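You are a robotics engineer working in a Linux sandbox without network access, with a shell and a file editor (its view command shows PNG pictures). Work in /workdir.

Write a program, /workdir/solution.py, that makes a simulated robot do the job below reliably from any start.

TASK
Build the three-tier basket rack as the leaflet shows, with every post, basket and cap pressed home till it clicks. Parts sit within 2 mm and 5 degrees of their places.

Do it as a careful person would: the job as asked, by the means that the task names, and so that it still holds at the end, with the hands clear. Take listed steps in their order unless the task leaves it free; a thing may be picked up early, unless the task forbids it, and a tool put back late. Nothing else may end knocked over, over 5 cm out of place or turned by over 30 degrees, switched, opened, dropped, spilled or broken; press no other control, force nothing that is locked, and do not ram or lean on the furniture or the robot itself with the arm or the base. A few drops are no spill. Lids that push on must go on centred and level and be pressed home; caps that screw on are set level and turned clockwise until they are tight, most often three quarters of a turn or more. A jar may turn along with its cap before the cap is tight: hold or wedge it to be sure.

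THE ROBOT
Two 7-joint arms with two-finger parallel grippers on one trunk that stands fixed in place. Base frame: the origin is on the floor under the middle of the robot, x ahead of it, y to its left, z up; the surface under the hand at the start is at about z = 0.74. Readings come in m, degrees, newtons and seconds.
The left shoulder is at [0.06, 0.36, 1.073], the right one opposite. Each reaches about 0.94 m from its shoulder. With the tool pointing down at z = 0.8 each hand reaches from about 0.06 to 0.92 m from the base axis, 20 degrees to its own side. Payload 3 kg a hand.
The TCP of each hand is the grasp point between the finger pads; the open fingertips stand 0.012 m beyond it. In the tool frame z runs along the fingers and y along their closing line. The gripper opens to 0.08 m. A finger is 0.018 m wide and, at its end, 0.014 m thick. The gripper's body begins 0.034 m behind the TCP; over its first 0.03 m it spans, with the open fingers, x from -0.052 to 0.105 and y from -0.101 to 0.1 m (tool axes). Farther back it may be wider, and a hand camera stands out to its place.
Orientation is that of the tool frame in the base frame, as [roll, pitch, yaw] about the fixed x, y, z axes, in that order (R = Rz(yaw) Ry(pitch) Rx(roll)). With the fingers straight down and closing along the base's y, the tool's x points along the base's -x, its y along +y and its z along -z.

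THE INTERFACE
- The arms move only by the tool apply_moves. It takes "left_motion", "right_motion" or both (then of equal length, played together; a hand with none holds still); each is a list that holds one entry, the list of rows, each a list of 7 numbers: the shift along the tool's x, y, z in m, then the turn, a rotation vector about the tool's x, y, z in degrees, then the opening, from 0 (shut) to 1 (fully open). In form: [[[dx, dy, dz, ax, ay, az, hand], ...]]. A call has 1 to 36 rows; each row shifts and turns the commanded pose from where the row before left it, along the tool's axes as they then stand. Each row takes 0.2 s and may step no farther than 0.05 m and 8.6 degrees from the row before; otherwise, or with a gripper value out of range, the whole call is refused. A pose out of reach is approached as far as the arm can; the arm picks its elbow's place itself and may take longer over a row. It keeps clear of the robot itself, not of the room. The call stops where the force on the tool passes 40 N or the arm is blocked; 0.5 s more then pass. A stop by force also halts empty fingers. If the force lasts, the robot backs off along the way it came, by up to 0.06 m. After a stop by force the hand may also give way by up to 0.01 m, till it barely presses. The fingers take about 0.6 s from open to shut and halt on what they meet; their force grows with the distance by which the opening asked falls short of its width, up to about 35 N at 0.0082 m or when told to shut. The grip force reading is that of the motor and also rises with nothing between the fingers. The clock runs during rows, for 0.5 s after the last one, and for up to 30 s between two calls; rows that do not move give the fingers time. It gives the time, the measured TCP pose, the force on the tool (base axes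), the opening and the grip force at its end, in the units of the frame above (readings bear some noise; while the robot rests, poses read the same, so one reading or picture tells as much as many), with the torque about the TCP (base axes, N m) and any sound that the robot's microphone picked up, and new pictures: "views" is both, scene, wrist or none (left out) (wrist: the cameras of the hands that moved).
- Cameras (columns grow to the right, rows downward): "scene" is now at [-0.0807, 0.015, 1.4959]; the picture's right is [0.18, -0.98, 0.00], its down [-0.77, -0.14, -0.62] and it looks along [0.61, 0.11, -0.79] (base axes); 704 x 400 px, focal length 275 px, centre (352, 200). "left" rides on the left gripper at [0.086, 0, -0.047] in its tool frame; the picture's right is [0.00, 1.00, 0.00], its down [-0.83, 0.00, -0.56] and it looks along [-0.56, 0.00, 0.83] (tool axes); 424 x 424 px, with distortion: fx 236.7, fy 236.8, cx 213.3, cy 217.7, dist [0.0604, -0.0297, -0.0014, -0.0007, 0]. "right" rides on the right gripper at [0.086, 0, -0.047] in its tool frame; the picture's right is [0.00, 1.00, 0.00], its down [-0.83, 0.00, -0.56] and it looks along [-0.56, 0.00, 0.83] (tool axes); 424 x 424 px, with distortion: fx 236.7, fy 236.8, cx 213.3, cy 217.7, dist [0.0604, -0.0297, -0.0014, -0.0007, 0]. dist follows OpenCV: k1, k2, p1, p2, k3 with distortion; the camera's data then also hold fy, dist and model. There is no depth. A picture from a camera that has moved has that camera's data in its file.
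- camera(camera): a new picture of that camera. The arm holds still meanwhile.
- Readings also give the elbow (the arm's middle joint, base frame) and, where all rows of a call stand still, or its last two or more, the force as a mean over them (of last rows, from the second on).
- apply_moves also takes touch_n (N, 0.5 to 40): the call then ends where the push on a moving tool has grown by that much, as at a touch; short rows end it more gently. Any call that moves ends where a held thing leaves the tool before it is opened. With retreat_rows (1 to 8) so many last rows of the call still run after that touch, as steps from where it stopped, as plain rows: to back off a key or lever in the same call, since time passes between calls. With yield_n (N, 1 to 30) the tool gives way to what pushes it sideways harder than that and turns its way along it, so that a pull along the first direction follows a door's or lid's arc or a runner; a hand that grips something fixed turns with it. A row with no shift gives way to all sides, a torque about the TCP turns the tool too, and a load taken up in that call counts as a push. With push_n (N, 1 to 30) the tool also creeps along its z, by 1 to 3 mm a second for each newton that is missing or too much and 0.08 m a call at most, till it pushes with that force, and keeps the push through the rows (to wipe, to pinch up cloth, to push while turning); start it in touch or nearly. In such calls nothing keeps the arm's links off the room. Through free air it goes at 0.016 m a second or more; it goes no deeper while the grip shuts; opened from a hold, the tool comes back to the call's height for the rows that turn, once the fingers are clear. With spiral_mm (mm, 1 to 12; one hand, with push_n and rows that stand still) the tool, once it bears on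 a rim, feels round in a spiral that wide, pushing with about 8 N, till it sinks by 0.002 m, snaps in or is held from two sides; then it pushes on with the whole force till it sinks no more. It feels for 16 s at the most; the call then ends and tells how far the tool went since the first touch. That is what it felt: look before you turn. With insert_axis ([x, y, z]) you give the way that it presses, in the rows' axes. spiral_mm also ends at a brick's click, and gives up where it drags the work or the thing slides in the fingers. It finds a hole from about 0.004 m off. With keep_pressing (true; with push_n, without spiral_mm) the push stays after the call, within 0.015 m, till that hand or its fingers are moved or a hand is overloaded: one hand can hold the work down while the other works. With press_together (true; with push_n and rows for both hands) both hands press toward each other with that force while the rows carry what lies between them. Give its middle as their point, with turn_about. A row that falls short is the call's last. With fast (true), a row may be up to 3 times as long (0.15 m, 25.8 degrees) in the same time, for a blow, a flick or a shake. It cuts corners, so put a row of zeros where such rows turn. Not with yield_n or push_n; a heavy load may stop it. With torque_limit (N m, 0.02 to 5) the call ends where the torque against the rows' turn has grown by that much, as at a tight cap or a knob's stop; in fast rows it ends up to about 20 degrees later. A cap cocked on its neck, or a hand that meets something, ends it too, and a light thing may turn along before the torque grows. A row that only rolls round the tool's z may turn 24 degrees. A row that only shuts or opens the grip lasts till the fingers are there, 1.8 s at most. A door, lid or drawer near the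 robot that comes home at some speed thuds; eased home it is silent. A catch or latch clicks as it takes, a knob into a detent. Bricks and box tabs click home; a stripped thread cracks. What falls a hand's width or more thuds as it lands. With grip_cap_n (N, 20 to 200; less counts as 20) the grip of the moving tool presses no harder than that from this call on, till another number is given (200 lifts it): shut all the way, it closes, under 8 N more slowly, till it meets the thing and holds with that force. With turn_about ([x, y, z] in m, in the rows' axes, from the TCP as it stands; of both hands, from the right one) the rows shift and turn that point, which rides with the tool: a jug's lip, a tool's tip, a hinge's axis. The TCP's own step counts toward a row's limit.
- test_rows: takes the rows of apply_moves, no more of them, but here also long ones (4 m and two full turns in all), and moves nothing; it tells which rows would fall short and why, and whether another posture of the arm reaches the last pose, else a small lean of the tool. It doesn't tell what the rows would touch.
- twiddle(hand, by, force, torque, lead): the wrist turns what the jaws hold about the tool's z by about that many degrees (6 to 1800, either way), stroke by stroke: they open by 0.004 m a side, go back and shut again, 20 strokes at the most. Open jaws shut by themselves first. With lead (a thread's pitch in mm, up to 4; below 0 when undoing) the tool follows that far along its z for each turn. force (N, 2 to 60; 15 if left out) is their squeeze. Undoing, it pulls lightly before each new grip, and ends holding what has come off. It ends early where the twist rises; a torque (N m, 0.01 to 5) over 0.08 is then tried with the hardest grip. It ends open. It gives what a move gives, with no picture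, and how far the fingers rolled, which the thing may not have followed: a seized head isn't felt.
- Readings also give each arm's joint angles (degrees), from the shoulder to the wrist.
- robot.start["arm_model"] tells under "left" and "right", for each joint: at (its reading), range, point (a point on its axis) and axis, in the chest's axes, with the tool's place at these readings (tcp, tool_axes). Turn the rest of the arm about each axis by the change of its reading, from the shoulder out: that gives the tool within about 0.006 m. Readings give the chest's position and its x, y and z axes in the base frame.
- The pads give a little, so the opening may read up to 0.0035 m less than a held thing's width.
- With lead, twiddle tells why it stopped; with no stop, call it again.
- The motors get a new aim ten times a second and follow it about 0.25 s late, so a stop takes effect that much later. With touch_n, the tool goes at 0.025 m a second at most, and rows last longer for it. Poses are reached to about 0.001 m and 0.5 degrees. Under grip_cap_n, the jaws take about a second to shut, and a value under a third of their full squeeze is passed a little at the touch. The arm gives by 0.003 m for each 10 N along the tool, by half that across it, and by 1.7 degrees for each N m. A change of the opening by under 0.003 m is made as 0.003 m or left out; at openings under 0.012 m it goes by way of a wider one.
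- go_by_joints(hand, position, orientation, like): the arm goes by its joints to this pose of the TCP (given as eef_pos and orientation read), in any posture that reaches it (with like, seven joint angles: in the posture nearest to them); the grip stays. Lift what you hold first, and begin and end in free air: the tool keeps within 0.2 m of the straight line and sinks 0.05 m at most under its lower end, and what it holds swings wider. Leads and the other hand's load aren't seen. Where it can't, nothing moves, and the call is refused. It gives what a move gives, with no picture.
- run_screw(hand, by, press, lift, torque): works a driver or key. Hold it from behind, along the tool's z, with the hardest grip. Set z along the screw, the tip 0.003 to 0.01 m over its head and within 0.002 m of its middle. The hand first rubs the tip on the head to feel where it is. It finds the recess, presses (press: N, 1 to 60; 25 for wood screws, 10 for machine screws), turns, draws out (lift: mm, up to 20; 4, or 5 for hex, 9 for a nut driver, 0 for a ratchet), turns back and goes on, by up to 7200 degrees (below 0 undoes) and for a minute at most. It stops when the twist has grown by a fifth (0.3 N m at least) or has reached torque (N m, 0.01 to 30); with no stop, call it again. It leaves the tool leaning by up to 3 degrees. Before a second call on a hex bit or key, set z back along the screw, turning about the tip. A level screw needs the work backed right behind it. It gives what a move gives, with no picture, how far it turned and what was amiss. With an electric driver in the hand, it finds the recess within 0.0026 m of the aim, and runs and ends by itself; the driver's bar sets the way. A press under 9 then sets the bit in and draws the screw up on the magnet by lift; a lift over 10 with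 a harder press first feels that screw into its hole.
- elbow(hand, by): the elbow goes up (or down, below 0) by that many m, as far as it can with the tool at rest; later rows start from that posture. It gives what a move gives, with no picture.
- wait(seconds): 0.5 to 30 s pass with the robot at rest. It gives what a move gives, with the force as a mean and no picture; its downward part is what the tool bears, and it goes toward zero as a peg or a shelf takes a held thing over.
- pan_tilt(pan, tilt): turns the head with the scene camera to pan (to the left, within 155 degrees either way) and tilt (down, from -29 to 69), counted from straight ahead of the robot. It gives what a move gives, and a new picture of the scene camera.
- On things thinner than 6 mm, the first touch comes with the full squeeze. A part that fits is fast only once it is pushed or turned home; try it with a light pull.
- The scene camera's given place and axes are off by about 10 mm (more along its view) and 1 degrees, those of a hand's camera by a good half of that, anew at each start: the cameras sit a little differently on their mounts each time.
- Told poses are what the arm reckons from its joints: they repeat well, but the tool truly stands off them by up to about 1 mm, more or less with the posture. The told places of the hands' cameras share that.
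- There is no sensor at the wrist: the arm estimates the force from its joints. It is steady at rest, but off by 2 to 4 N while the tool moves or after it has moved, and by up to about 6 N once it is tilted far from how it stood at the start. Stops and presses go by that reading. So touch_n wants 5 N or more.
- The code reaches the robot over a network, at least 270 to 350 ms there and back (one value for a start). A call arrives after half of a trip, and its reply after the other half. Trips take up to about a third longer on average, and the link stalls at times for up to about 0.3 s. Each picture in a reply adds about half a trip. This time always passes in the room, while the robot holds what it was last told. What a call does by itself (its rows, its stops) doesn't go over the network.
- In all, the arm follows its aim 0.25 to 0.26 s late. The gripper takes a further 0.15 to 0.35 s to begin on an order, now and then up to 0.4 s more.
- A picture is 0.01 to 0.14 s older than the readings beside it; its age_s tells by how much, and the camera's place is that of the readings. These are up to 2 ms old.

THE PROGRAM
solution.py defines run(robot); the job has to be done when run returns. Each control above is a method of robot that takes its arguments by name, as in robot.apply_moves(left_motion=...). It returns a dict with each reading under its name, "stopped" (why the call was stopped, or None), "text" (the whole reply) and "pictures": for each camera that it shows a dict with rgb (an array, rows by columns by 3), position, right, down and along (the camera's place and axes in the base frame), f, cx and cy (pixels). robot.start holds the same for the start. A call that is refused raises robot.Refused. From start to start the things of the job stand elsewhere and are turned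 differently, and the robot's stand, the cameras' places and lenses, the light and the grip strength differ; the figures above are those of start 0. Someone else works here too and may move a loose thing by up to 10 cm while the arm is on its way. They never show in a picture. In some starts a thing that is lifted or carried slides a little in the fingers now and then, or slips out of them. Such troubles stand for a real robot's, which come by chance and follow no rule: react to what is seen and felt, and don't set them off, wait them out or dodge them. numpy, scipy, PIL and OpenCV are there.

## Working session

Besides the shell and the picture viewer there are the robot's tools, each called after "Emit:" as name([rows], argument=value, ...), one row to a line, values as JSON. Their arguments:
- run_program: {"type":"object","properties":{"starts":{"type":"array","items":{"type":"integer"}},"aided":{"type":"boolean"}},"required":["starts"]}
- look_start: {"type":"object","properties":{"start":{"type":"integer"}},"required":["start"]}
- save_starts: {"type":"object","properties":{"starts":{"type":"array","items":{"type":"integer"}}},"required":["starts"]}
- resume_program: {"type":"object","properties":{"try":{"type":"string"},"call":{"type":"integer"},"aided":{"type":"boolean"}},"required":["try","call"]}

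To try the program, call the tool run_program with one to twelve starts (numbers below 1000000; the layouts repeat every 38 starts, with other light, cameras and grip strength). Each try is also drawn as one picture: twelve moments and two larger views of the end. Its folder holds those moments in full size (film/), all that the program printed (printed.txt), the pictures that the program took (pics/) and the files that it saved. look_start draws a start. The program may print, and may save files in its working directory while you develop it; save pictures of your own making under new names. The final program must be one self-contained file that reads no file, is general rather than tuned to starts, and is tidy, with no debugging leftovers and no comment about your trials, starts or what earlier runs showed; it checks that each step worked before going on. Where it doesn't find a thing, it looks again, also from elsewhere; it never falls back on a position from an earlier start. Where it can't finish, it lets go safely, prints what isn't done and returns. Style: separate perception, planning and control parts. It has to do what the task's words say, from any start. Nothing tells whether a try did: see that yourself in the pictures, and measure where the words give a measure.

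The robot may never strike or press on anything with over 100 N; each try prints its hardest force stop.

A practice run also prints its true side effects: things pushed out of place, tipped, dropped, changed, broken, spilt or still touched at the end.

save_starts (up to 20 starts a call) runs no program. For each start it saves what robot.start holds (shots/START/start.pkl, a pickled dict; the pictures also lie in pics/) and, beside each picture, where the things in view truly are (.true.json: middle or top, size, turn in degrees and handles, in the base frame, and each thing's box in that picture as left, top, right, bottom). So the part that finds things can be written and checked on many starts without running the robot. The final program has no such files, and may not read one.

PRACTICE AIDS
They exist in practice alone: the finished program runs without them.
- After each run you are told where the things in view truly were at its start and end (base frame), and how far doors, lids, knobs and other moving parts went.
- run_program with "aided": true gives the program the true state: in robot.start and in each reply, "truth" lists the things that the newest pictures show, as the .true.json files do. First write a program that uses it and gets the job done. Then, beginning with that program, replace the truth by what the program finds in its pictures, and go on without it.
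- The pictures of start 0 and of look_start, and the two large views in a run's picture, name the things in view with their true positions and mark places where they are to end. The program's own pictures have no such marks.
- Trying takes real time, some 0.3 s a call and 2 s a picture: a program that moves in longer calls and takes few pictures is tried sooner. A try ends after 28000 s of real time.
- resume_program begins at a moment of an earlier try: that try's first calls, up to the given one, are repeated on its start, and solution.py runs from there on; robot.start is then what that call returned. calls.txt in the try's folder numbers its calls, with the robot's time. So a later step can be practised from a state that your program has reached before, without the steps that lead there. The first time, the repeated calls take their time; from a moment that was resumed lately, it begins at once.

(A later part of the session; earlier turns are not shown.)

```bash
cd /workdir/dev; cat src/13_survey.py src/20_reach.py src/21_world.py
```

```text
# ======================================================================================
# Perception: the whole table
# ======================================================================================

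MAP_LOW, MAP_HIGH, MAP_STEP = np.array([0.15, -0.78]), np.array([1.11, 0.84]), 0.003


def agreement(views, images, z, masks=None):
    """A map, at height z, of what the views' images agree on, and of how well it is seen."""
    grid = plane_grid(MAP_LOW, MAP_HIGH, MAP_STEP, z)
    values, weights = [], []
    for view, image, mask in zip(views, images, masks or [view.clear for view in views]):
        pixels = view.project(grid)
        steepness = unit(view.position - grid)[..., 2]
        weights.append((sample_pixels(mask, pixels) > 0.99) * ramp(steepness, 0.45, 0.85))
        values.append(sample_pixels(image, pixels))
    values, weights = np.array(values), np.array(weights)
    total = weights.sum(0) + 1e-6
    mean = (values * weights).sum(0) / total
    spread = np.sqrt(((values - mean) ** 2 * weights).sum(0) / total)
    return (mean - 0.5 * spread).astype(np.float32), total.astype(np.float32)


def map_point(cell, z):
    return np.r_[MAP_LOW + np.asarray(cell) * MAP_STEP, z]


def map_values(image, points):
    cells = (np.asarray(points)[..., :2] - MAP_LOW) / MAP_STEP
    return sample_pixels(image.astype(np.float32), cells[..., ::-1])


def moved(image, shift):
    """A map moved by a shift in metres."""
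    matrix = np.array([[1, 0, shift[1] / MAP_STEP], [0, 1, shift[0] / MAP_STEP]])
    return cv2.warpAffine(image.astype(np.float32), matrix, image.shape[::-1])


def narrow_features(view, image):
    """What is left of a grey mask without broad areas and without the fringe of blue things."""
    cold = cv2.dilate((blur(view.warmth, 0.8) < -0.11).astype(np.uint8), np.ones((5, 5)))
    broad = cv2.morphologyEx(np.maximum(blur(view.grey, 1.0), cold), cv2.MORPH_OPEN,
                             cv2.getStructuringElement(cv2.MORPH_ELLIPSE, (27, 27)))
    return blur(np.maximum(image - cv2.dilate(broad, np.ones((3, 3))), 0) * (1 - cold), 1.2)


def find_lines(score, length, threshold):
    """Straight bars of a map that stand out from what is beside them: (score, cell, yaw)."""
    yaws, responses = np.arange(0, 180, 4), []
    ridge = blur(score, 0.7) - blur(score, 6)
    for yaw in np.radians(yaws):
        along = np.array([moved(ridge, (step * np.cos(yaw), step * np.sin(yaw)))
                          for step in np.linspace(-length / 2, length / 2, 9)])
        responses.append(along.mean(0) - 0.5 * along.std(0))
    best, turn = np.max(responses, 0), np.argmax(responses, 0)
    return [(best[tuple(cell)], cell, yaws[turn[tuple(cell)]])
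            for cell in peaks(best, int(length / MAP_STEP), threshold)]


class Survey:
    """What pictures from high above show on the table."""

    def __init__(self, views, table):
        self.views, self.table = views, table
        self.masks = [view.clear for view in views]
        self.wood, _ = agreement(views, [view.wood for view in views], table)
        self.on_table = blur((self.wood > 0.4).astype(np.float32), 0.015 / MAP_STEP) > 0.3
        self.grey = [narrow_features(view, view.grey) for view in views]
        self.pale = [narrow_features(view, view.pale) for view in views]

    def layer(self, images, z):
        score, seen = agreement(self.views, images, z, self.masks)
        return score * ramp(seen, 0.3, 1.5) * self.on_table

    def set_aside(self, bodies):
        """Leaves known things, given as convex bodies, out of the searches that follow."""
        self.masks = [mask * (1 - cv2.dilate(view.silhouette(*bodies), np.ones((5, 5))))
                      for view, mask in zip(self.views, self.masks)]

    def post_map(self):
        base = self.table + BOARD_HEIGHT
        layers = [self.layer(self.grey, base + height) for height in (0.025, 0.045, 0.065, 0.084)]
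        above = self.layer(self.grey, base + 0.125)
        return (np.mean(layers, 0) + np.min(layers, 0)) / 2 - 0.5 * np.maximum(above, 0)

    def boards(self):
        """The two boards, each known by its row of posts and the divider in front of it."""
        posts = blur(self.post_map(), 1.0)
        plates = blur(self.layer(self.grey, self.table + BOARD_HEIGHT + 0.03), 1.0)
        marks = [(posts, point) for point in BOARD_POSTS] + \
                [(plates * 0.3, (0, y, 0)) for y in np.linspace(-0.045, 0.045, 5)]
        yaws = np.arange(-30, 31, 1.5)
        scores = np.array([sum(moved(image, -transform(level_frame((0, 0, 0), yaw), point))
                               for image, point in marks) for yaw in yaws])
        return [level_frame(map_point(cell, self.table + BOARD_HEIGHT), yaws[scores[:, cell[0], cell[1]].argmax()])
                for cell in peaks(scores.max(0), int(0.6 / MAP_STEP), 1.2)[:2]]

    def standing_posts(self):
        score = self.post_map()
        return [map_point(cell, self.table) for cell in peaks(score, 17, 0.3)]

    def standing_dividers(self):
        score = self.layer(self.pale, self.table + BOARD_HEIGHT + DIVIDER_SHOULDER - 0.005)
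        return [level_frame(map_point(cell, self.table), yaw) for _, cell, yaw in find_lines(score, 0.1, 0.1)]

    def small_things(self):
        height = self.table + 0.018
        score = blur(self.layer(self.pale, height), 1.0)
        score -= blur(score, 7)
        log('   small', [round(float(score[tuple(cell)]), 2) for cell in peaks(score, 11, 0.2)])  #DBG
        return [map_point(cell, height) for cell in peaks(score, 11, 0.3)]

    def front_edge(self, y):
        """The x at which the table begins, around this y."""
        column = int((y - MAP_LOW[1]) / MAP_STEP)
        woody = np.median(self.wood[:, max(column - 50, 0):column + 50], axis=1) > 0.6
        return MAP_LOW[0] + MAP_STEP * np.argmax(ndimage.binary_opening(woody, np.ones(8)))

    def scenery(self, nearest_x):
        """Points that fill the broad white and blue things at the back: the leaflet and the like."""
        points = [np.zeros((0, 3))]
        for images, height in (([view.pale for view in self.views], 0.3),
                               ([view.coloured('blue').astype(np.float32) for view in self.views], 0.11)):
            score, _ = agreement(self.views, images, self.table, self.masks)
            solid = ndimage.binary_opening(blur(score, 2) > 0.5, np.ones((9, 9)))
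            border = np.argwhere(solid & ~ndimage.binary_erosion(solid))[::4] * MAP_STEP + MAP_LOW
            points += [np.column_stack([border, np.full(len(border), z)])[border[:, 0] > nearest_x]
                       for z in self.table + np.arange(height, 0, -0.025)]
        return np.vstack(points)


def rough_basket(views, colour, table):
    found = [item for view in views for item in basket_outlines(view, colour, table + FOOT_HEIGHT)]
    return max(found, key=lambda item: item[0])[1] if found else None


# ======================================================================================
# Planning
# ======================================================================================

SHORTEST_STRETCH, LONGEST_STRETCH = 0.17, 0.705
CAP_ROOM = 0.09                 # a cap nearer than this to the rack cannot be picked up
SETTING_LEANS = (-20, 42)       # how far the tool can lean with its fingers at the table

# Where the tool's point is put: below a post's top, and above the other parts' own frames.
POST_GRIP, CAP_GRIP, STEM_GRIP, DIVIDER_GRIP, RIM_GRIP = 0.012, 0.0235, 0.004, 0.046, 0.0425
STANDARD_HOLDS = {kind: inverse(tool_pose(height * UP)) for kind, height in
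                  (('post', POST_LENGTH - POST_GRIP), ('cap', CAP_GRIP), ('divider', DIVIDER_GRIP))}


def wrist_middle(arm, pose):
    """The tool yaw at which the wrist's last joint is in the middle of its range."""
    x, y = pose[:2, 3] - SHOULDERS[arm][:2]
    return np.degrees(np.arctan2(y, x)) - 45 * SIDES[arm]


def wrist_angles(arm, pose):
    """Yaw, lean and roll, with the yaw counted the way round that the wrist can turn."""
    angles = tool_angles(pose)
    middle = wrist_middle(arm, pose) if np.hypot(*angles[1:]) < 60 else 0.0
    angles[0] = middle + wrap(angles[0] - middle)
    return angles


def stretch(arm, pose):
    """The distance from the shoulder to the wrist."""
    along = pose[:3, 2]
    wrist = pose[:3, 3] - 0.207 * along - SHOULDERS[arm]
    return np.linalg.norm(wrist - 0.088 * unit(wrist - along * (wrist @ along)))


def reach_margin(arm, pose):
    """How much farther the arm could go at this pose; negative where it cannot get there."""
    distance = stretch(arm, pose)
    spare_turn = 150 - abs(wrap(tool_angles(pose)[0] - wrist_middle(arm, pose)))
    return min(LONGEST_STRETCH - distance, distance - SHORTEST_STRETCH, spare_turn * 0.003)


def within_reach(arm, pose, longest=LONGEST_STRETCH):
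    """The pose, drawn level toward the shoulder as far as the arm's length demands."""
    for _ in range(4):
        excess = max(0.0, stretch(arm, pose) - longest)
        pose = shifted(pose, excess * unit((SHOULDERS[arm] - pose[:3, 3]) * [1, 1, 0]))
    return pose


def block(low, high, step=0.008):
    """Points that fill a box."""
    axes = [np.linspace(a, b, int(np.ceil((b - a) / step)) + 1) for a, b in zip(low, high)]
    return np.stack(np.meshgrid(*axes), -1).reshape(-1, 3)


def basket_points():
    points = block((*-BASKET_HALF, 0), (*BASKET_HALF, SOCKET_HEIGHT))
    x, y, z = np.abs(points).T
    points[:, 2] = np.where(x < 0.06, np.minimum(z, RIM_HEIGHT), z)
    return points[(x > 0.1) | (y > 0.06) | (z == 0)]


COLOURS = ('blue', 'pink', 'yellow')
POINTS = {'post': rings([(0.0083, z) for z in np.linspace(0, POST_LENGTH, 12)], 6),
          'cap': rings(CAP_PROFILE, 8),
          'divider': block((-0.058, 0, 0), (0.058, 0, DIVIDER_HEIGHT)),
          **dict.fromkeys(COLOURS, basket_points())}
HOLDER_POINTS = np.vstack([rings([(0.011, 0.004), (0.011, 0.011)], 8) + post for post in BOARD_POSTS]
                          + [rings([(0.0105, 0.006)], 8) + ring for ring in BOARD_RINGS]
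                          + [block((-0.005, -0.056, 0.004), (0.005, 0.056, 0.011))])


@dataclass(eq=False)
class Part:
    """A post, cap or divider, or a basket, whose kind is its colour."""
    kind: str
    pose: np.ndarray

    @property
    def middle(self):
        return transform(self.pose, MIDDLES.get(self.kind, 0.02 * UP))

    def points(self):
        return transform(self.pose, POINTS[self.kind])


@dataclass
class World:
    """What is known about the table."""
    table: float = TABLE_GUESS
    front_edge: float = 0.0
    bare: np.ndarray = None                             # map of where bare wood was seen
    scenery: np.ndarray = None                          # points of things that are not ours
    boards: list = field(default_factory=list)
    loose: list = field(default_factory=list)
    rack: np.ndarray = None                             # pose of the rack's top basket
    tiers: int = 0
    filled: list = field(default_factory=list)          # that basket's sockets with a post or cap
    slotted: list = field(default_factory=list)         # its slots with a divider

    def parts(self, kind):
        return [part for part in self.loose if part.kind == kind]

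    def board_depth(self, points):
        """How far inside a board's outline the points are; negative outside."""
        local = [transform(inverse(board), points)[..., :2] for board in self.boards]
        return np.max([np.minimum(xy - BOARD_LOW, BOARD_HIGH - xy).min(-1) for xy in local], 0)

    def ground(self, points, margin=0.0):
        return self.table + BOARD_HEIGHT * (self.board_depth(points) > -margin)

    def seat(self, kind, place):
        """The pose of a part that is home in a socket or slot of the top basket."""
        if kind == 'divider':
            return self.rack @ level_frame((place * SLOT_OFFSET, 0, FLOOR_HALF_THICKNESS), 90)
        return self.rack @ frame(SOCKETS[place] - SPIGOTS[kind] * UP)

    def open_places(self, kind):
        if kind == 'divider':
            return [slot for slot in (1, -1) if slot not in self.slotted]
        return [socket for socket in range(4) if socket not in self.filled]

    def rack_parts(self):
        parts = []
        for tier in range(self.tiers):
            below = (tier + 1 - self.tiers) * TIER_PITCH * UP
            parts.append(Part(COLOURS[tier], shifted(self.rack, below)))
            kind = 'cap' if tier == 2 else 'post'
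            sockets = self.filled if tier + 1 == self.tiers else range(4)
            parts += [Part(kind, shifted(self.seat(kind, socket), below)) for socket in sockets]
        return parts + [Part('divider', self.seat('divider', slot)) for slot in self.slotted]

    def obstacles(self, without=()):
        return np.vstack([part.points() for part in self.loose + self.rack_parts() if part not in without]
                         + [transform(board, HOLDER_POINTS) for board in self.boards] + [self.scenery])


def hand_boxes(opening):
    """The hand as boxes in the tool frame, (low, high); the two finger ends come first."""
    half = opening / 2
    return np.array([((-0.009, half, -0.012), (0.009, half + 0.014, FINGERTIP)),
                     ((-0.009, -half - 0.014, -0.012), (0.009, -half, FINGERTIP)),
                     ((-0.011, half + 0.004, -0.034), (0.011, half + 0.026, -0.014)),
                     ((-0.011, -half - 0.026, -0.034), (0.011, -half - 0.004, -0.014)),
                     ((-0.035, -0.102, -0.11), (0.035, 0.102, -0.034)),
                     ((-0.052, -0.05, -0.11), (0.105, 0.05, -0.034)),
                     ((-0.06, -0.06, -0.26), (0.06, 0.06, -0.11))])


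def box_distance(boxes, tool, points):
    """The least distance between the points and boxes that ride on the tool; negative inside."""
    local = transform(inverse(tool), points[np.abs(points - tool[:3, 3]).max(1) < 0.3])[:, None]
    beyond = np.maximum(boxes[:, 0] - local, local - boxes[:, 1])
    distance = np.linalg.norm(np.maximum(beyond, 0), axis=2) + np.minimum(beyond.max(2), 0)
    return distance.min(initial=0.1)


def clearance(arm, tool, opening, points, load=None):
    """The room left around the hand, its load and the forearm."""
    boxes = hand_boxes(opening)
    if load is not None:
        boxes = np.vstack([boxes, [[load.points().min(0), load.points().max(0)]]])
    wrist = transform(tool, (0, 0, -0.207))
    toward_elbow = unit(unit(SHOULDERS[arm] - wrist) + 0.2 * UP)
    forearm = wrist + np.outer((0.088, 0.17, 0.25), toward_elbow)
    high = points[points[:, 2] > wrist[2] - 0.12]
    return min(box_distance(boxes, tool, points),
               np.linalg.norm(high[:, None] - forearm, axis=2).min(initial=1.0) - 0.07)


def height_over_ground(world, tool, boxes):
    corners = transform(tool, np.vstack([box(low, high) for low, high in boxes]))
    return (corners[:, 2] - world.ground(corners, 0.003)).min()


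def pose_cost(world, arm, tool, opening, points, least_room=0.003):
    """How cramped and strained the arm is at a pose; infinite where it cannot be."""
    reach = reach_margin(arm, tool)
    if reach < 0 or height_over_ground(world, tool, hand_boxes(opening)[2:]) < 0.003:
        return np.inf
    room = clearance(arm, tool, opening, points)
    if room < least_room:
        return np.inf
    across = max(0.0, -SIDES[arm] * tool[1, 3])
    return 2 * (1 - ramp(room, 0, 0.02)) ** 2 + (1 - ramp(reach, 0, 0.05)) + 3 * across + 10 * max(0, across - 0.15)


def tool_path(arm, start, goal, step=0.042, turn=7.5, pivot=(0, 0, 0)):
    """Evenly spaced poses up to the goal, along which the pivot goes straight."""
    ends = [wrist_angles(arm, pose) for pose in (start, goal)]
    points = [transform(pose, pivot) for pose in (start, goal)]
    sweep = np.linalg.norm(ends[1] - ends[0])
    length = np.linalg.norm(points[1] - points[0]) + np.radians(sweep) * np.linalg.norm(pivot)
    count = max(1, int(np.ceil(length / step)), int(np.ceil(sweep / turn)))
    longest = max(LONGEST_STRETCH, stretch(arm, start), stretch(arm, goal)) + 0.002
    poses = [tool_pose(points[0] + u * (points[1] - points[0]), *(ends[0] + u * (ends[1] - ends[0])))
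             @ frame(-np.asarray(pivot)) for u in np.arange(1, count + 1) / count]
    return [within_reach(arm, pose, longest) for pose in poses]


def plan_route(world, arm, start, goal, opening, load, pivot):
    """Up, across and down: the waypoints of the lowest crossing that passes over everything."""
    hang = 0.02 if load is None else max(0.02, load.points()[:, 2].max())
    points = world.obstacles() if world.boards else np.zeros((0, 3))
    routes = []
    for height in np.arange(world.table + 0.115 + hang, world.table + 0.43, 0.02):
        ends = [at_height(pose, max(height, pose[2, 3])) for pose in (start, goal)]
        ends = [within_reach(arm, end, max(LONGEST_STRETCH, stretch(arm, pose)) + 0.005)
                for end, pose in zip(ends, (start, goal))]
        room = min(clearance(arm, pose, opening, points, load)
                   for pose in ends[:1] + tool_path(arm, *ends, 0.04, 15, pivot))
        routes.append((room, ends))
        if room > 0.025:
            break
    ends = max(routes, key=lambda route: route[0])[1]
    waypoints = [start, *ends, goal]
    return [pose for before, pose in zip(waypoints, waypoints[1:])
            if not np.allclose(before, pose, atol=1e-5)] or [goal]
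```

```bash
cd /workdir/dev; cat src/22_plans.py src/30_arm.py; cat data.py
```

```text
@dataclass
class Grasp:
    """A way to take a part, and what can be done with the part when it is held so."""
    tool: np.ndarray
    opening: float
    width: float
    purpose: str                                        # 'fit', 'hand over' or 'set down'
    cost: float
    arm: str = None


def turned_tools(part, leans):
    """Tool orientations, at the origin, whose fingers close across the axis of a post or cap."""
    axis = part.pose[:3, 2]
    if abs(axis[2]) > 0.95:
        yaws = np.arange(-180, 180, 15)
    else:
        yaws = np.degrees(np.arctan2(axis[1], axis[0])) + np.array([0, 180])
    return [(tool_pose((0, 0, 0), yaw, lean), wrap(yaw), lean) for yaw in yaws for lean in leans]


def pads_on(world, tool, point, opening):
    """The tool with the middle of its pads on the point, or as near as the ground allows."""
    tool = shifted(tool, point) @ frame((0, 0, -0.003))
    return shifted(tool, max(0.0, 0.002 - height_over_ground(world, tool, hand_boxes(opening)[:2])) * UP)


def righting_lean(axis_in_tool):
    """The tool's lean that stands a held part's axis upright, or upside down if that is nearer."""
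    return wrap(np.degrees(np.arctan2(-axis_in_tool[0], axis_in_tool[2])), 180)


def post_grasps(world, part):
    if tilt_of(part.pose) < 15:
        top = transform(part.pose, (POST_LENGTH - POST_GRIP) * UP)
        return [Grasp(shifted(tool, top), 0.036, 0.0162, 'fit', abs(yaw) / 90)
                for tool, yaw, _ in turned_tools(part, [0])]
    grasps = []
    for tool, _, lean in turned_tools(part, (0, 15, 30)):
        top_is_free = tool[:3, 0] @ part.pose[:3, 2] < 0 and lean == 0
        grasps.append(Grasp(pads_on(world, tool, transform(part.pose, 0.028 * UP), 0.032), 0.032, 0.0162,
                            'hand over' if top_is_free else 'set down', 0 if top_is_free else 4 + lean / 15))
    return grasps


def cap_grasps(world, part):
    tilt, axis, grasps = tilt_of(part.pose), part.pose[:3, 2], []
    if tilt < 15:
        for tool, yaw, lean in turned_tools(part, (0, 15, 30, -15)):
            tool = shifted(tool, transform(part.pose, CAP_GRIP * UP))
            grasps.append(Grasp(tool, 0.036, 0.0205, 'fit' if lean == 0 else 'set down',
                                abs(yaw) / 180 + (lean != 0) * 3 + abs(lean) / 15))
        return grasps
    for tool, _, lean in turned_tools(part, (-18, -9, 0, 10, 20, 30, 40)):
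        seen_from_tool = tool[:3, :3].T @ axis
        needed = righting_lean(seen_from_tool)
        left_over = abs(needed - np.clip(needed, *SETTING_LEANS))
        wrong_way_up = (seen_from_tool[2] > 0) != (tilt > 110)
        cost = (9 if wrong_way_up else left_over / 10) + abs(lean) / 60 + 4 * (tilt > 110)
        grasps.append(Grasp(pads_on(world, tool, transform(part.pose, 0.016 * UP), 0.036),
                            0.036, 0.0205, 'set down', cost))
    if tilt > 110:
        for tool, yaw, _ in turned_tools(part, (0, 180 - tilt) if tilt < 165 else (0,)):
            if tool[:3, 2] @ axis > 0.96:
                tool = shifted(tool, part.pose[:3, 3]) @ frame((0, 0, -STEM_GRIP))
                grasps.append(Grasp(tool, 0.030, 0.0132, 'hand over', abs(yaw) / 180))
    return grasps


def divider_grasps(world, part):
    top = transform(part.pose, DIVIDER_GRIP * UP)
    return [Grasp(tool_pose(top, yaw), 0.022, 0.0015, 'fit', abs(wrap(yaw + 60 * np.sign(top[1]))) / 180)
            for yaw in yaw_of(part.pose) + np.array([0, 180])]


def basket_grasps(world, part):
    """Across the middle of a long rim, leaning along it if need be."""
    return [Grasp(part.pose @ tool_pose((along, wall * RIM_MIDDLE, RIM_GRIP + abs(lean) * 5e-5), yaw, lean),
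                  0.032, 0.014, 'fit', abs(lean) / 12 + abs(along) * 30)
            for wall in (1, -1) for yaw in (0, 180) for lean in (0, 10, -10, 20, -20)
            for along in (0, 0.012, -0.012)]


def rate_grasps(world, part, arms, without=()):
    """The possible grasps of a part by these arms, the best first."""
    choices = {'post': post_grasps, 'cap': cap_grasps, 'divider': divider_grasps}.get(part.kind, basket_grasps)
    points, own, rated = world.obstacles([part, *without]), part.points(), []
    points = points[np.abs(points - part.middle).max(1) < 0.45]
    for grasp, arm in itertools.product(choices(world, part), arms):
        cost = pose_cost(world, arm, grasp.tool, grasp.opening, points)
        if np.isfinite(cost) and box_distance(hand_boxes(grasp.opening)[4:], grasp.tool, own) > 0.005:
            rated.append(replace(grasp, cost=grasp.cost + cost, arm=arm))
    return sorted(rated, key=lambda grasp: grasp.cost)


def basket_placing(arm, held, target):
    """The tool pose that puts a held basket on the target, either way round, and its cost."""
    tools = [target @ level_frame((0, 0, 0), turn) @ inverse(held) for turn in (0, 180)]
    reach, tool = max(((min(reach_margin(arm, tool), reach_margin(arm, shifted(tool, 0.05 * UP))), tool)
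                       for tool in tools), key=lambda item: item[0])
    return tool, 2 * (1 - ramp(reach, 0, 0.06)) if reach > 0 else np.inf


def plan_basket_grasp(world, part, target, without=()):
    """The best grasp from which the basket can also be put on the target, or None."""
    rated = [(grasp.cost + basket_placing(grasp.arm, inverse(grasp.tool) @ part.pose, target)[1], grasp)
             for grasp in rate_grasps(world, part, SIDES, without)]
    cost, grasp = min(rated, key=lambda item: item[0], default=(np.inf, None))
    return grasp if np.isfinite(cost) else None


def footprint_distance(pose, points):
    """The level distance of points from a basket's outline."""
    beyond = np.abs(transform(inverse(pose), points)[..., :2]) - BASKET_HALF
    return np.linalg.norm(np.maximum(beyond, 0), axis=-1)


def plan_rack_place(world):
    """A place between the boards where both arms reach the rack and have room beside it."""
    middle = np.mean([board[:3, 3] for board in world.boards], 0)
    tall = np.vstack([part.points() for part in world.loose if part.kind not in ('cap', 'blue')] + [world.scenery])
    caps = np.array([part.middle for part in world.parts('cap')]).reshape(-1, 3)
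    outline_points = np.pad(box(-BASKET_HALF, BASKET_HALF), ((0, 0), (0, 1)))
    choices = []
    for x, y in itertools.product(np.arange(max(0.42, world.front_edge + 0.105), 0.78, 0.015),
                                  middle[1] + np.arange(-0.04, 0.041, 0.01)):
        pose = level_frame((x, y, world.table + FOOT_HEIGHT), 90)
        tops = [tool_pose(socket + 0.28 * UP) for socket in transform(pose, SOCKETS)]
        reach = np.array([[reach_margin(arm, top) for arm in SIDES] for top in tops])
        to_caps = footprint_distance(pose, caps)
        cost = (40 * np.maximum(0.03 - reach.max(1), 0).sum() + 0.3 * (reach < 0).sum()
                + 100 * max(0.0, world.board_depth(transform(pose, outline_points)).max() + 0.015)
                + 40 * max(0.0, 0.09 - footprint_distance(pose, tall).min())
                + 0.7 * (to_caps < CAP_ROOM).sum() + 5 * abs(y - middle[1]) + abs(x - 0.5))
        choices.append((cost, pose))
    return min(choices, key=lambda choice: choice[0])[1]


def plan_fitting(world, arm, kind, held, place):
    """The tool pose at which a held part is home, with the camera over the basket: (cost, pose)."""
    seat = world.seat(kind, place)
    inward = -20 * np.sign(seat[1, 3] - world.rack[1, 3])
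    choices = []
    for turn in (0, 180) if kind == 'divider' else np.arange(0, 360, 10):
        tool = seat @ level_frame((0, 0, 0), turn) @ inverse(held)
        reach = min(reach_margin(arm, tool), reach_margin(arm, shifted(tool, 0.04 * UP)))
        cost = abs(wrap(tool_angles(tool)[0] - inward)) / 90 + 1 - ramp(reach, 0, 0.03)
        choices.append((cost if reach > 0 else np.inf, tool))
    return min(choices, key=lambda choice: choice[0])


def best_place(world, arm, kind, held):
    """The open socket or slot that this arm should fill next, and its cost: own side first."""
    choices = [(np.inf, None)]
    for place in world.open_places(kind):
        x, y = world.seat(kind, place)[:2, 3] - world.rack[:2, 3]
        cost = plan_fitting(world, arm, kind, held, place)[0]
        own_side = y * SIDES[arm] > 0
        choices.append((0.1 * cost - x if own_side else cost + 5 + x, place))
    return min(choices, key=lambda choice: choice[0])


def plan_inspection(world, part):
    """An arm and two tool poses from which it sees a small part unhidden, from two sides."""
    points = world.obstacles([part])
    points = points[np.abs(points - part.middle).max(1) < 0.45]
    choices = []
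    for arm, yaw, (ahead, above) in itertools.product(SIDES, np.arange(-180, 180, 20),
                                                      ((0.02, 0.09), (0.02, 0.13), (-0.04, 0.13), (0.07, 0.13))):
        tool = tool_pose(part.middle, yaw) @ frame((ahead, 0, -above))
        cost = pose_cost(world, arm, tool, 0.06, points, least_room=0.01)
        if np.isfinite(cost):
            camera = transform(tool, CAMERA_PLACE)
            sight_line = part.middle + np.outer(np.linspace(-0.12, 1, 20), camera - part.middle)
            hidden = 1 - ramp(cKDTree(points).query(sight_line)[0].min(), 0.01, 0.025)
            floor_behind = sight_line[0, 0] - 0.02 < world.front_edge
            choices.append((cost + 3 * hidden + 2 * floor_behind + 8 * above + abs(yaw) / 300
                            + 10 * abs(ahead - 0.02), arm, yaw, tool))
    pairs = [(first[0] + second[0], first[1], first[3], second[3])
             for first, second in itertools.combinations(choices, 2)
             if first[1] == second[1] and 55 < abs(wrap(first[2] - second[2])) < 125]
    return min(pairs, key=lambda pair: pair[0])[1:] if pairs else None


def plan_setting_down(world, arm, load, rack, next_arms):
    """A tool pose that stands the load on a clear, flat spot where one of next_arms can take it."""
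    points = world.obstacles()
    spots = plane_grid(MAP_LOW, MAP_HIGH, 0.015, world.table).reshape(-1, 3)
    depth = world.board_depth(spots)
    flat = cv2.erode(world.bare.astype(np.uint8), np.ones((17, 17)))
    spots = spots[((depth > 0.025) | ((depth < -0.02) & (map_values(flat, spots) > 0.99)))
                  & (spots[:, 0] > world.front_edge + 0.045) & (footprint_distance(rack, spots) > CAP_ROOM + 0.02)]
    room = cKDTree(points[:, :2]).query(spots[:, :2])[0]
    spots, room = spots[room > 0.03], room[room > 0.03]
    reach = np.array([min(reach_margin(arm, tool), max(reach_margin(other, tool) for other in next_arms))
                      for tool in map(tool_pose, spots + 0.05 * UP)])
    costs = (3 * (1 - ramp(room, 0.03, 0.09)) + 3 * (1 - ramp(reach, 0, 0.1))
             + 2 * (1 - ramp(spots[:, 0] - world.front_edge, 0.045, 0.1))
             + 2 * (1 - ramp(footprint_distance(rack, spots), CAP_ROOM, 0.2))
             + 3 * np.linalg.norm(spots - rack[:3, 3], axis=1))
    axis = load.pose[:3, 2]
    lean = np.clip(righting_lean(axis), *SETTING_LEANS) if abs(axis[2]) > 0.3 or load.kind == 'cap' else 0.0
    choices = []
    for number in np.argsort(costs + 100 * (reach < 0))[:25]:
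        for yaw in np.arange(-180, 180, 30):
            tool = tool_pose((0, 0, 0), yaw, lean)
            body = transform(tool @ load.pose, np.vstack(BODIES[load.kind]))
            tool = shifted(tool, np.r_[spots[number, :2] - body[:, :2].mean(0),
                                       world.ground(spots[number]) - body[:, 2].min()])
            cost = pose_cost(world, arm, tool, 0.036, points, least_room=0.008)
            choices.append((cost + costs[number] + abs(wrap(yaw + 45 * SIDES[arm])) / 180, tool))
    cost, tool = min(choices, key=lambda choice: choice[0], default=(np.inf, None))
    return tool if np.isfinite(cost) else None


def plan_hand_over(world, giver, load):
    """Tool poses of both hands, with the top of the giver's load pointing at the other hand."""
    side = SIDES[giver]
    taker = tool_pose((0.5, -0.02 * side, world.table + 0.41), -90 * side, 90)
    part = taker @ STANDARD_HOLDS[load.kind]
    tools = [part @ level_frame((0, 0, 0), turn) @ inverse(load.pose) for turn in np.arange(0, 360, 2)]
    return max(tools, key=lambda tool: tool[2, 0] - tool[2, 2]), taker


# ======================================================================================
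# Control: one arm
# ======================================================================================

class Arm:
    """Turns target poses into rows, and keeps track of the pose that was last commanded."""

    MAX_ROWS = 36

    def __init__(self, robot, name):
        self.robot, self.name, self.side = robot, name, SIDES[name]
        self.mount = np.zeros(6)
        self.read(robot.start)
        self.aim = self.pose.copy()
        self.opening = min(self.gap, FULL_GAP)

    def read(self, reply):
        self.pose = frame(reply[self.name + '_eef_pos'])
        angles = reply[self.name + '_orientation']
        self.pose[:3, :3] = Rotation.from_euler('xyz', angles, degrees=True).as_matrix()
        self.gap = reply[self.name + '_finger_gap']
        self.force = np.array(reply[self.name + '_ft_force'])
        self.stopped = bool(reply['stopped'])
        self.heard = str(reply.get('heard') or '')

    def look(self):
        return View(self.robot.camera(camera=self.name)['pictures'][self.name], self)

    def path(self, start, goal, step, turn, pivot):
        """Evenly spaced poses up to the goal, along which the pivot goes straight."""
        ends = [wrist_angles(self.name, pose) for pose in (start, goal)]
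        points = [transform(pose, pivot) for pose in (start, goal)]
        sweep = np.linalg.norm(ends[1] - ends[0])
        length = np.linalg.norm(points[1] - points[0]) + np.radians(sweep) * np.linalg.norm(pivot)
        count = max(1, int(np.ceil(length / step)), int(np.ceil(sweep / turn)))
        longest = max(LONGEST_STRETCH, *(stretch(self.name, pose) for pose in (start, goal))) + 0.002
        poses = [tool_pose(points[0] + u * (points[1] - points[0]),
                           *(ends[0] + u * (ends[1] - ends[0]))) @ frame(-np.asarray(pivot))
                 for u in np.arange(1, count + 1) / count]
        return [within_reach(self.name, pose, longest) for pose in poses]

    def rows(self, goals, step=0.042, turn=7.5, pivot=(0, 0, 0)):
        rows, pose = [], self.aim
        for goal in goals:
            for following in self.path(pose, goal, step, turn, pivot):
                move = inverse(pose) @ following
                rotvec = Rotation.from_matrix(move[:3, :3]).as_rotvec(degrees=True)
                rows.append([*map(float, move[:3, 3]), *map(float, rotvec),
                             float(self.opening / FULL_GAP)])
                pose = following
        return rows

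    def move(self, *goals, opening=None, rest=0, step=0.042, pivot=(0, 0, 0), **options):
        """Goes through the goals and rests for some rows. False if the robot stopped it."""
        if opening is not None:
            self.opening = opening
        goals = list(goals) or [self.aim]
        rows = self.rows(goals + goals[-1:] * rest, step, pivot=pivot)
        heard = ''
        for part in np.array_split(np.array(rows), -(-len(rows) // self.MAX_ROWS)):
            self.read(self.robot.apply_moves(**{self.name + '_motion': [part.tolist()]}, **options))
            heard = self.heard = heard + self.heard
            if self.stopped:
                self.aim = self.pose.copy()
                return False
        self.aim = goals[-1].copy()
        return True

    def trim(self):
        """In free air: takes up what the commanded pose has drifted from the true one."""
        error = inverse(self.aim) @ self.pose
        distance, angle = difference(self.aim, self.pose)
        gain = 1.0 if distance > 0.001 or angle > 0.6 else 0.3
        rotvec = Rotation.from_matrix(error[:3, :3]).as_rotvec()
        self.aim = self.aim @ frame(gain * error[:3, 3], gain * rotvec)


import sys,pickle,json,glob,os,time
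sys.path.insert(0,'/workdir/dev')
from sol import *
from PIL import Image
np.set_printoptions(precision=4,suppress=True,linewidth=170)
class FakeArm:
    def __init__(s,name): s.name=name; s.mount=np.zeros(6); s.side=SIDES[name]
CT=frame((.086,0,-.047),Rotation.from_matrix(np.column_stack([[0,1,0],[-0.8261,0,-0.5635],[-0.5635,0,0.8261]])).as_rotvec())
def picview(f,arm,gap=.08):
    d=json.load(open(f[:-4]+'.json')); d['rgb']=np.array(Image.open(f).convert('RGB'))
    told=frame(d['position'],Rotation.from_matrix(np.column_stack([d['right'],d['down'],d['along']])).as_rotvec())
    arm.pose=told@inverse(CT); arm.gap=gap; v=View(d,arm); v.file=f; return v
def truth(s): return json.load(open(f'/workdir/shots/{s%38}/pics/000_scene.true.json'))['things']
STARTS=[6,11,23,4,7,13,16,22,28,31,34]
def load(s,calibrated=True):
    arms={n:FakeArm(n) for n in SIDES}; out=[]
    if calibrated and os.path.exists(f'/tmp/mount{s}.pkl'):
        m=pickle.load(open(f'/tmp/mount{s}.pkl','rb'))
        for n in arms: arms[n].mount=m[n]
    d=glob.glob(f'/workdir/runs/01[78]_start{s}')[0]
    files=sorted(f for f in glob.glob(d+'/pics/*.png') if 'scene' not in f)
    if os.path.exists(d+'/views.pkl'): tags=[x[0] for x in pickle.load(open(d+'/views.pkl','rb'))]
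    else: tags=[l.split()[2] for l in open(d+'/printed.txt') if l.startswith('SHOT')]
    for f,t in zip(files,['start']*2+tags):
        v=picview(f,arms['left' if 'left' in f else 'right']); v.tag=t; out.append(v)
    return arms,out
def true_basket(s,c):
    t=[t for t in truth(s) if t['name'].endswith(c+' basket')][0]
    return level_frame((*t['centre'][:2],.751),t['yaw']),t['tilt']
def show(ims,path='/tmp/m1.png',cols=4):
    ims=[np.clip(i,0,255).astype(np.uint8) for i in ims]; ims=[np.dstack([i]*3) if i.ndim==2 else i for i in ims]
    h=max(i.shape[0] for i in ims); w=max(i.shape[1] for i in ims)
    ims=[np.pad(i,((0,h-i.shape[0]),(0,w-i.shape[1]),(0,0))) for i in ims]
    while len(ims)%cols: ims.append(np.zeros_like(ims[0]))
    Image.fromarray(np.vstack([np.hstack(ims[i:i+cols]) for i in range(0,len(ims),cols)])).save(path)
```

```bash
cd /workdir/dev; cat exp_head.py; cat ../solution.py | tail -90; ls /tmp/*.py; ls ../runs
```

```text
import numpy as np, cv2, json
from scipy.spatial.transform import Rotation as Rot
from PIL import Image

CAM_OFF=np.array([0.086,0,-0.047])
def rpy(o): return Rot.from_euler('xyz',o,degrees=True).as_matrix()
def down(yaw=0.0):
    return Rot.from_euler('z',yaw,degrees=True).as_matrix()@np.diag([-1.,1,-1])
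class Arm:
    def __init__(s,robot,name):
        s.r=robot; s.n=name; s.last=robot.start; s.sync(robot.start); s.g=min(1,robot.start[name+'_finger_gap']/0.08)
    def sync(s,rep):
        s.p=np.array(rep[s.n+'_eef_pos']); s.R=rpy(rep[s.n+'_orientation'])
    def rows(s,p,R,g=None,step=0.045,ang=8):
        p=np.array(p,float)
        rv=Rot.from_matrix(s.R.T@R).as_rotvec()
        n=max(1,int(np.ceil(np.linalg.norm(p-s.p)/step)),int(np.ceil(np.degrees(np.linalg.norm(rv))/ang)))
        d=(p-s.p)/n; out=[]; Rc=s.R.copy(); dR=Rot.from_rotvec(rv/n).as_matrix()
        if g is not None: s.g=g
        for i in range(n):
            out.append([*map(float,Rc.T@d),*map(float,np.degrees(rv/n)),float(s.g)]); Rc=Rc@dR
        s.p=p; s.R=R
        return out
    def go(s,p,R=None,g=None,step=0.045,ang=8,hold=0,**kw):
        rows=s.rows(p,s.R if R is None else R,g,step,ang)+[[0,0,0,0,0,0,float(s.g)]]*hold
        for i in range(0,len(rows),36):
            k=dict(kw)
            if i+36<len(rows): k.pop('views',None)
            rep=s.r.apply_moves(**{s.n+'_motion':[rows[i:i+36]]},**k)
            if rep['stopped']: 
                print('STOP',rep['stopped']); s.sync(rep); break
        s.last=rep
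        return rep
    def look(s,target,dist,direction,yaw_ref=None,**kw):
        # camera looks along direction at target
        a=np.array(direction,float); a/=np.linalg.norm(a)
        right=np.array([0,1.,0]) if yaw_ref is None else np.array(yaw_ref,float)
        right=right-a*(a@right); right/=np.linalg.norm(right)
        dn=np.cross(a,right)
        C=np.column_stack([right,dn,a])
        Ct=np.column_stack([[0,1,0],[-0.8261,0,-0.5635],[-0.5635,0,0.8261]])
        R=Rot.from_matrix(C@Ct.T).as_matrix()
        p=np.array(target)-a*dist-R@CAM_OFF
        return s.go(p,R,views='wrist',**kw)
KEYS=('clock','left_','right_','chest','head','left joints','right joints')
def show(tag,rep,n):
    extra=[l for l in rep['text'].split('\n') if not l.startswith(KEYS)]
    print(tag,rep['clock'],np.round(np.array(rep[n+'_eef_pos'])*1e3,1),rep[n+'_orientation'],'F',rep[n+'_ft_force'],'T',rep[n+'_wrist_torque'],'gap',rep[n+'_finger_gap'],rep['stopped'],extra,[k for k in rep if not k.startswith(KEYS) and k not in('stopped','text','pictures','truth')])
def still(A,n=1,**kw):
    rep=A.r.apply_moves(**{A.n+'_motion':[[[0,0,0,0,0,0,A.g]]*n]},**kw); A.sync(rep); return rep
import numpy as np, cv2, json, glob
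from scipy.spatial.transform import Rotation as Rot
from scipy.optimize import least_squares
from scipy import ndimage
from PIL import Image
def loadpic(f):
    d=json.load(open(f[:-4]+'.json')); d['rgb']=np.array(Image.open(f).convert('RGB')); return d
class V:
    def __init__(s,pic,name=None):
        s.rgb=pic['rgb']; s.name=name
        s.R0=Rot.from_matrix(np.column_stack([pic['right'],pic['down'],pic['along']])).as_matrix(); s.p0=np.array(pic['position'],float)
        s.f=np.array([pic['f'],pic.get('fy',pic['f'])]); s.c=np.array([pic['cx'],pic['cy']]); s.k=np.array(pic.get('dist',[0]*5),float)
        s.set(np.zeros(6))
    def set(s,m):
        s.R=s.R0@Rot.from_rotvec(m[3:]).as_matrix(); s.p=s.p0+s.R0@m[:3]
    def proj(s,P):
        q=(np.asarray(P,float)-s.p)@s.R; x=q[...,0]/q[...,2]; y=q[...,1]/q[...,2]; r=x*x+y*y; k=s.k
        g=1+k[0]*r+k[1]*r*r
        return np.stack([x*g+2*k[2]*x*y+k[3]*(r+2*x*x), y*g+k[2]*(r+2*y*y)+2*k[3]*x*y],-1)*s.f+s.c
    def ray(s,uv):
        K=np.array([[s.f[0],0,s.c[0]],[0,s.f[1],s.c[1]],[0,0,1]])
        n=cv2.undistortPoints(np.asarray(uv,float).reshape(-1,1,2),K,s.k).reshape(-1,2)
        return np.column_stack([n,np.ones(len(n))])@s.R.T
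    def warp(s,img,T,xs,ys,z):
        X,Y=np.meshgrid(xs,ys); P=np.stack([X,Y,np.full_like(X,z)],-1)@T[:3,:3].T+T[:3,3]
        uv=s.proj(P).astype(np.float32)
        return cv2.remap(img,uv[...,0],uv[...,1],cv2.INTER_CUBIC)
def pose(p,rv):
    T=np.eye(4); T[:3,:3]=Rot.from_rotvec(rv).as_matrix(); T[:3,3]=p; return T

W={'blue':np.array([-1,0,1.]),'pink':np.array([1,-2,1.]),'yellow':np.array([-1,2,-1.])}
IJ=np.array([(i,j) for i in np.arange(13)-6 for j in np.arange(8)-3.5 if not(i==0 and abs(j)<1)])
RES=.0005
XS=np.arange(-210,211)*RES; YS=np.arange(-150,151)*RES
def response(v,T,col):
    a=v.rgb.astype(np.float32); ft=(a@W[col].astype(np.float32))/(a.sum(2)+40)
    w=v.warp(ft,T,XS,YS,0)
    return cv2.GaussianBlur(w,(0,0),11)-cv2.GaussianBlur(w,(0,0),4.5)
def coarse(v,T,col,pitch):
    r=response(v,T,col); best=(-1e9,)
    G=IJ*pitch
    for sc in np.arange(.94,1.061,.015):
      for yaw in np.radians(np.arange(-4,4.1,1)):
        c,s=np.cos(yaw),np.sin(yaw); g=sc*G@np.array([[c,s],[-s,c]])
        i=np.round(g/RES).astype(int)+[210,150]
        acc=sum(r[y-20:y+21,x-20:x+21] for x,y in i)
        k=np.unravel_index(acc.argmax(),acc.shape)
        if acc.max()>best[0]: best=(acc.max(),g+(np.array(k[::-1])-20)*RES)
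    return r,best[1]
def peaks(v,T,r,g):
    out=[];val=[]
    for x,y in np.round(g/RES).astype(int)+[210,150]:
        p=r[y-6:y+7,x-6:x+7]; a,b=np.unravel_index(p.argmax(),p.shape)
        if min(a,b)==0 or max(a,b)==12: out.append([np.nan]*2); val.append(0); continue
        dx=.5*(p[a,b-1]-p[a,b+1])/(p[a,b-1]-2*p[a,b]+p[a,b+1]); dy=.5*(p[a-1,b]-p[a+1,b])/(p[a-1,b]-2*p[a,b]+p[a+1,b])
        out.append([(x+b-6+dx-210)*RES,(y+a-6+dy-150)*RES]); val.append(p[a,b])
    out=np.array(out); val=np.array(val); ok=val>0.4*np.percentile(val,75)
    P=np.column_stack([out,np.zeros(len(out))])@T[:3,:3].T+T[:3,3]
    return ok,v.proj(P)
PITCH=np.array([.013464,.0132])
GP=np.column_stack([IJ*PITCH,np.zeros(len(IJ))])
def tf(T,P): return np.asarray(P,float)@T[:3,:3].T+T[:3,3]
def pnp(v,T,col,first=False):
    for it in range(3):
        if first and it==0: r,g=coarse(v,T,col,PITCH)
        else: r,g=response(v,T,col),IJ*PITCH
        ok,uv=peaks(v,T,r,g)
        x=least_squares(lambda x:(v.proj(tf(T@pose(x[:3],x[3:]),GP))-uv)[ok].ravel(),np.zeros(6),loss='soft_l1',f_scale=.4,x_scale=1e-3).x
        T=T@pose(x[:3],x[3:])
    return T
MOUNT={'left':np.array([0.004893, -0.002965, -0.002072, 0.002033, -0.001473, -0.006869]),'right':np.array([0.002915, 0.001288, -0.00617, -0.01332, 0.000832, -0.012093])}

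def view(robot,n):
    rep=robot.camera(camera=n); v=V(rep['pictures'][n]); v.set(MOUNT[n]); return v
def tool(rep,n):
    T=np.eye(4); T[:3,:3]=rpy(rep[n+'_orientation']); T[:3,3]=rep[n+'_eef_pos']; return T
def settle(A,p,R,n=3):
    for i in range(n):
        rep=A.go(p,R,hold=1); A.sync(rep)
        e=np.linalg.norm(A.p-p); a=np.degrees(Rot.from_matrix(A.R.T@R).magnitude())
        if e<.0002 and a<.12: break
    print('  settle',i,round(e*1e3,2),round(a,2)); return rep
def pp(T): return (T[:3,3]*1e3).round(1),Rot.from_matrix(T[:3,:3]).as_euler('xyz',degrees=True).round(2)
SOCK=np.array([[sx*.1044,sy*.0623,.044] for sx,sy in[(1,-1),(-1,-1),(1,1),(-1,1)]])
def brief(tag,rep,n): print(tag,rep['clock'],np.round(np.array(rep[n+'_eef_pos'])*1e3,1),rep[n+'_orientation'],'F',rep[n+'_ft_force'],'T',rep[n+'_wrist_torque'],rep[n+'_finger_gap'],bool(rep['stopped']),rep.get('heard',''))
def path(A,pts,**kw):
    rows=[]
    for p in pts: rows+=A.rows(*p) if isinstance(p,tuple) else A.rows(p,A.R)
    return A.r.apply_moves(**{A.n+'_motion':[rows]},**kw)
def touch(A,dz,f,step=.0015):
    p0=A.p.copy(); rep=A.r.apply_moves(**{A.n+'_motion':[A.rows(A.p-[0,0,dz],A.R,step=step)]},touch_n=f)
    if rep['stopped']: A.p=np.r_[p0[:2],rep[A.n+'_eef_pos'][2]]
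    return rep
def dither(A,sink,rad,n=30,turns=3):
    c=A.p.copy(); t=np.arange(1,n+1)/n
    return path(A,[c-[0,0,sink]]+[c+[rad*min(1,1.2*u)*np.cos(u*turns*2*np.pi),rad*min(1,1.2*u)*np.sin(u*turns*2*np.pi),-sink] for u in t]+[c-[0,0,sink]])
        ends = [wrist_angles(self.name, pose) for pose in (start, goal)]
        points = [transform(pose, pivot) for pose in (start, goal)]
        sweep = np.linalg.norm(ends[1] - ends[0])
        length = np.linalg.norm(points[1] - points[0]) + np.radians(sweep) * np.linalg.norm(pivot)
        count = max(1, int(np.ceil(length / step)), int(np.ceil(sweep / turn)))
        longest = max(LONGEST_STRETCH, *(stretch(self.name, pose) for pose in (start, goal))) + 0.002
        poses = [tool_pose(points[0] + u * (points[1] - points[0]),
                           *(ends[0] + u * (ends[1] - ends[0]))) @ frame(-np.asarray(pivot))
                 for u in np.arange(1, count + 1) / count]
        return [within_reach(self.name, pose, longest) for pose in poses]

    def rows(self, goals, step=0.042, turn=7.5, pivot=(0, 0, 0)):
        rows, pose = [], self.aim
        for goal in goals:
            for following in self.path(pose, goal, step, turn, pivot):
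                move = inverse(pose) @ following
                rotvec = Rotation.from_matrix(move[:3, :3]).as_rotvec(degrees=True)
                rows.append([*map(float, move[:3, 3]), *map(float, rotvec),
                             float(self.opening / FULL_GAP)])
                pose = following
        return rows

    def move(self, *goals, opening=None, rest=0, step=0.042, pivot=(0, 0, 0), **options):
        """Goes through the goals and rests for some rows. False if the robot stopped it."""
        if opening is not None:
            self.opening = opening
        goals = list(goals) or [self.aim]
        rows = self.rows(goals + goals[-1:] * rest, step, pivot=pivot)
        heard = ''
        for part in np.array_split(np.array(rows), -(-len(rows) // self.MAX_ROWS)):
            self.read(self.robot.apply_moves(**{self.name + '_motion': [part.tolist()]}, **options))
            heard = self.heard = heard + self.heard
            if self.stopped:
                self.aim = self.pose.copy()
                return False
        self.aim = goals[-1].copy()
        return True

    def trim(self):
        """In free air: takes up what the commanded pose has drifted from the true one."""
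        error = inverse(self.aim) @ self.pose
        distance, angle = difference(self.aim, self.pose)
        gain = 1.0 if distance > 0.001 or angle > 0.6 else 0.3
        rotvec = Rotation.from_matrix(error[:3, :3]).as_rotvec()
        self.aim = self.aim @ frame(gain * error[:3, 3], gain * rotvec)


def run(robot):
    import time
    t0=time.time()
    L,R=Arm(robot,'left'),Arm(robot,'right'); arms={'left':L,'right':R}
    truth=robot.start['truth']; truth=truth['things'] if isinstance(truth,dict) else truth
    n=[]
    def shot(a,T,tag,**kw):
        m=reach_margin(a.name,T)
        if m<-0.005: print('skip',tag,round(m,3)); return
        ok=a.move(T,rest=1,**kw); d=difference(a.aim,a.pose); a.trim(); v=a.look(); n.append((tag,a.name,v.rgb,v.told,v.focal,v.centre,v.distortion,v.tool,v.gap))
        if d[0]>.003 or not ok: print('SHOT',a.name,tag,ok,round(d[0]*1e3,1),round(d[1],2),round(m,3))
    def park(a): a.move(tool_pose((0.42,0.45*a.side,1.12)))
    for a in (L,R):
        shot(a,tool_pose((0.64,0.36*a.side,1.12)),'survey'); shot(a,tool_pose((0.38,0.44*a.side,1.12)),'survey')
    blue=[t for t in truth if 'blue' in t['name']][0]; c=np.r_[blue['centre'][:2],0.75]
    for a in (L,R):
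        s=a.side
        shot(a,tool_pose((0.42,0.10*s,1.12)),'survey')
        for yaw,lean,roll,d in [(0,0,0,.18),(40*s,20,0,.17),(-40*s,25,0,.17),(-90*s,0,0,.17),(-100*s,25,0,.17),(-165*s,-15,0,.17)]:
            T=tool_pose(c,yaw,lean,roll)@frame((0,0,-d))
            for k in range(8):
                if reach_margin(a.name,T)>0: break
                T=shifted(T,0.015*unit((SHOULDERS[a.name]-T[:3,3])*[1,1,0]))
            shot(a,T,'calib')
        a.move(at_height(tool_pose(a.aim[:3,3],-60*s),1.0))
        mine=[t for t in truth if (t['centre'][1]>0.03)==(s>0)]
        for t in mine:
            x,y,z=t['centre']
            if 'cap' in t['name']:
                for yaw in (0,-90*s): shot(a,tool_pose((x,y,0.875),yaw),'cap')
            if 'divider' in t['name']:
                shot(a,tool_pose((x,y,0.875),wrap(t['yaw']+90,180)),'divider')
                shot(a,tool_pose((x,y,0.875),wrap(t['yaw']+90,180)-90*s),'divider')
            if t['name'] in('pink basket','yellow basket'):
                T=tool_pose((x,y,0.93),wrap(t['yaw']+45*s,180)-45*s)
                for k in range(12):
                    if reach_margin(a.name,T)>0: break
                    T=shifted(T,0.015*unit((SHOULDERS[a.name]-T[:3,3])*[1,1,0]))
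                shot(a,T,'basket')
        for t in [t for t in mine if 'post' in t['name']][:2]:
            shot(a,tool_pose((*t['centre'][:2],0.89),0),'post')
        park(a)
    import pickle; pickle.dump(n,open('views.pkl','wb'))
/tmp/collect.py
/tmp/mont.py
/tmp/t.py
/tmp/tb.py
/tmp/tc.py
002_start1
004_start0
005_start0
006_start0
007_start0
008_start0
009_start0
010_start0
011_start0
012_start0
013_start0
014_start0
015_start0
016_start11
016_start23
016_start6
017_start11
017_start23
017_start6
018_start13
018_start16
018_start22
018_start28
018_start31
018_start34
018_start4
018_start7
```

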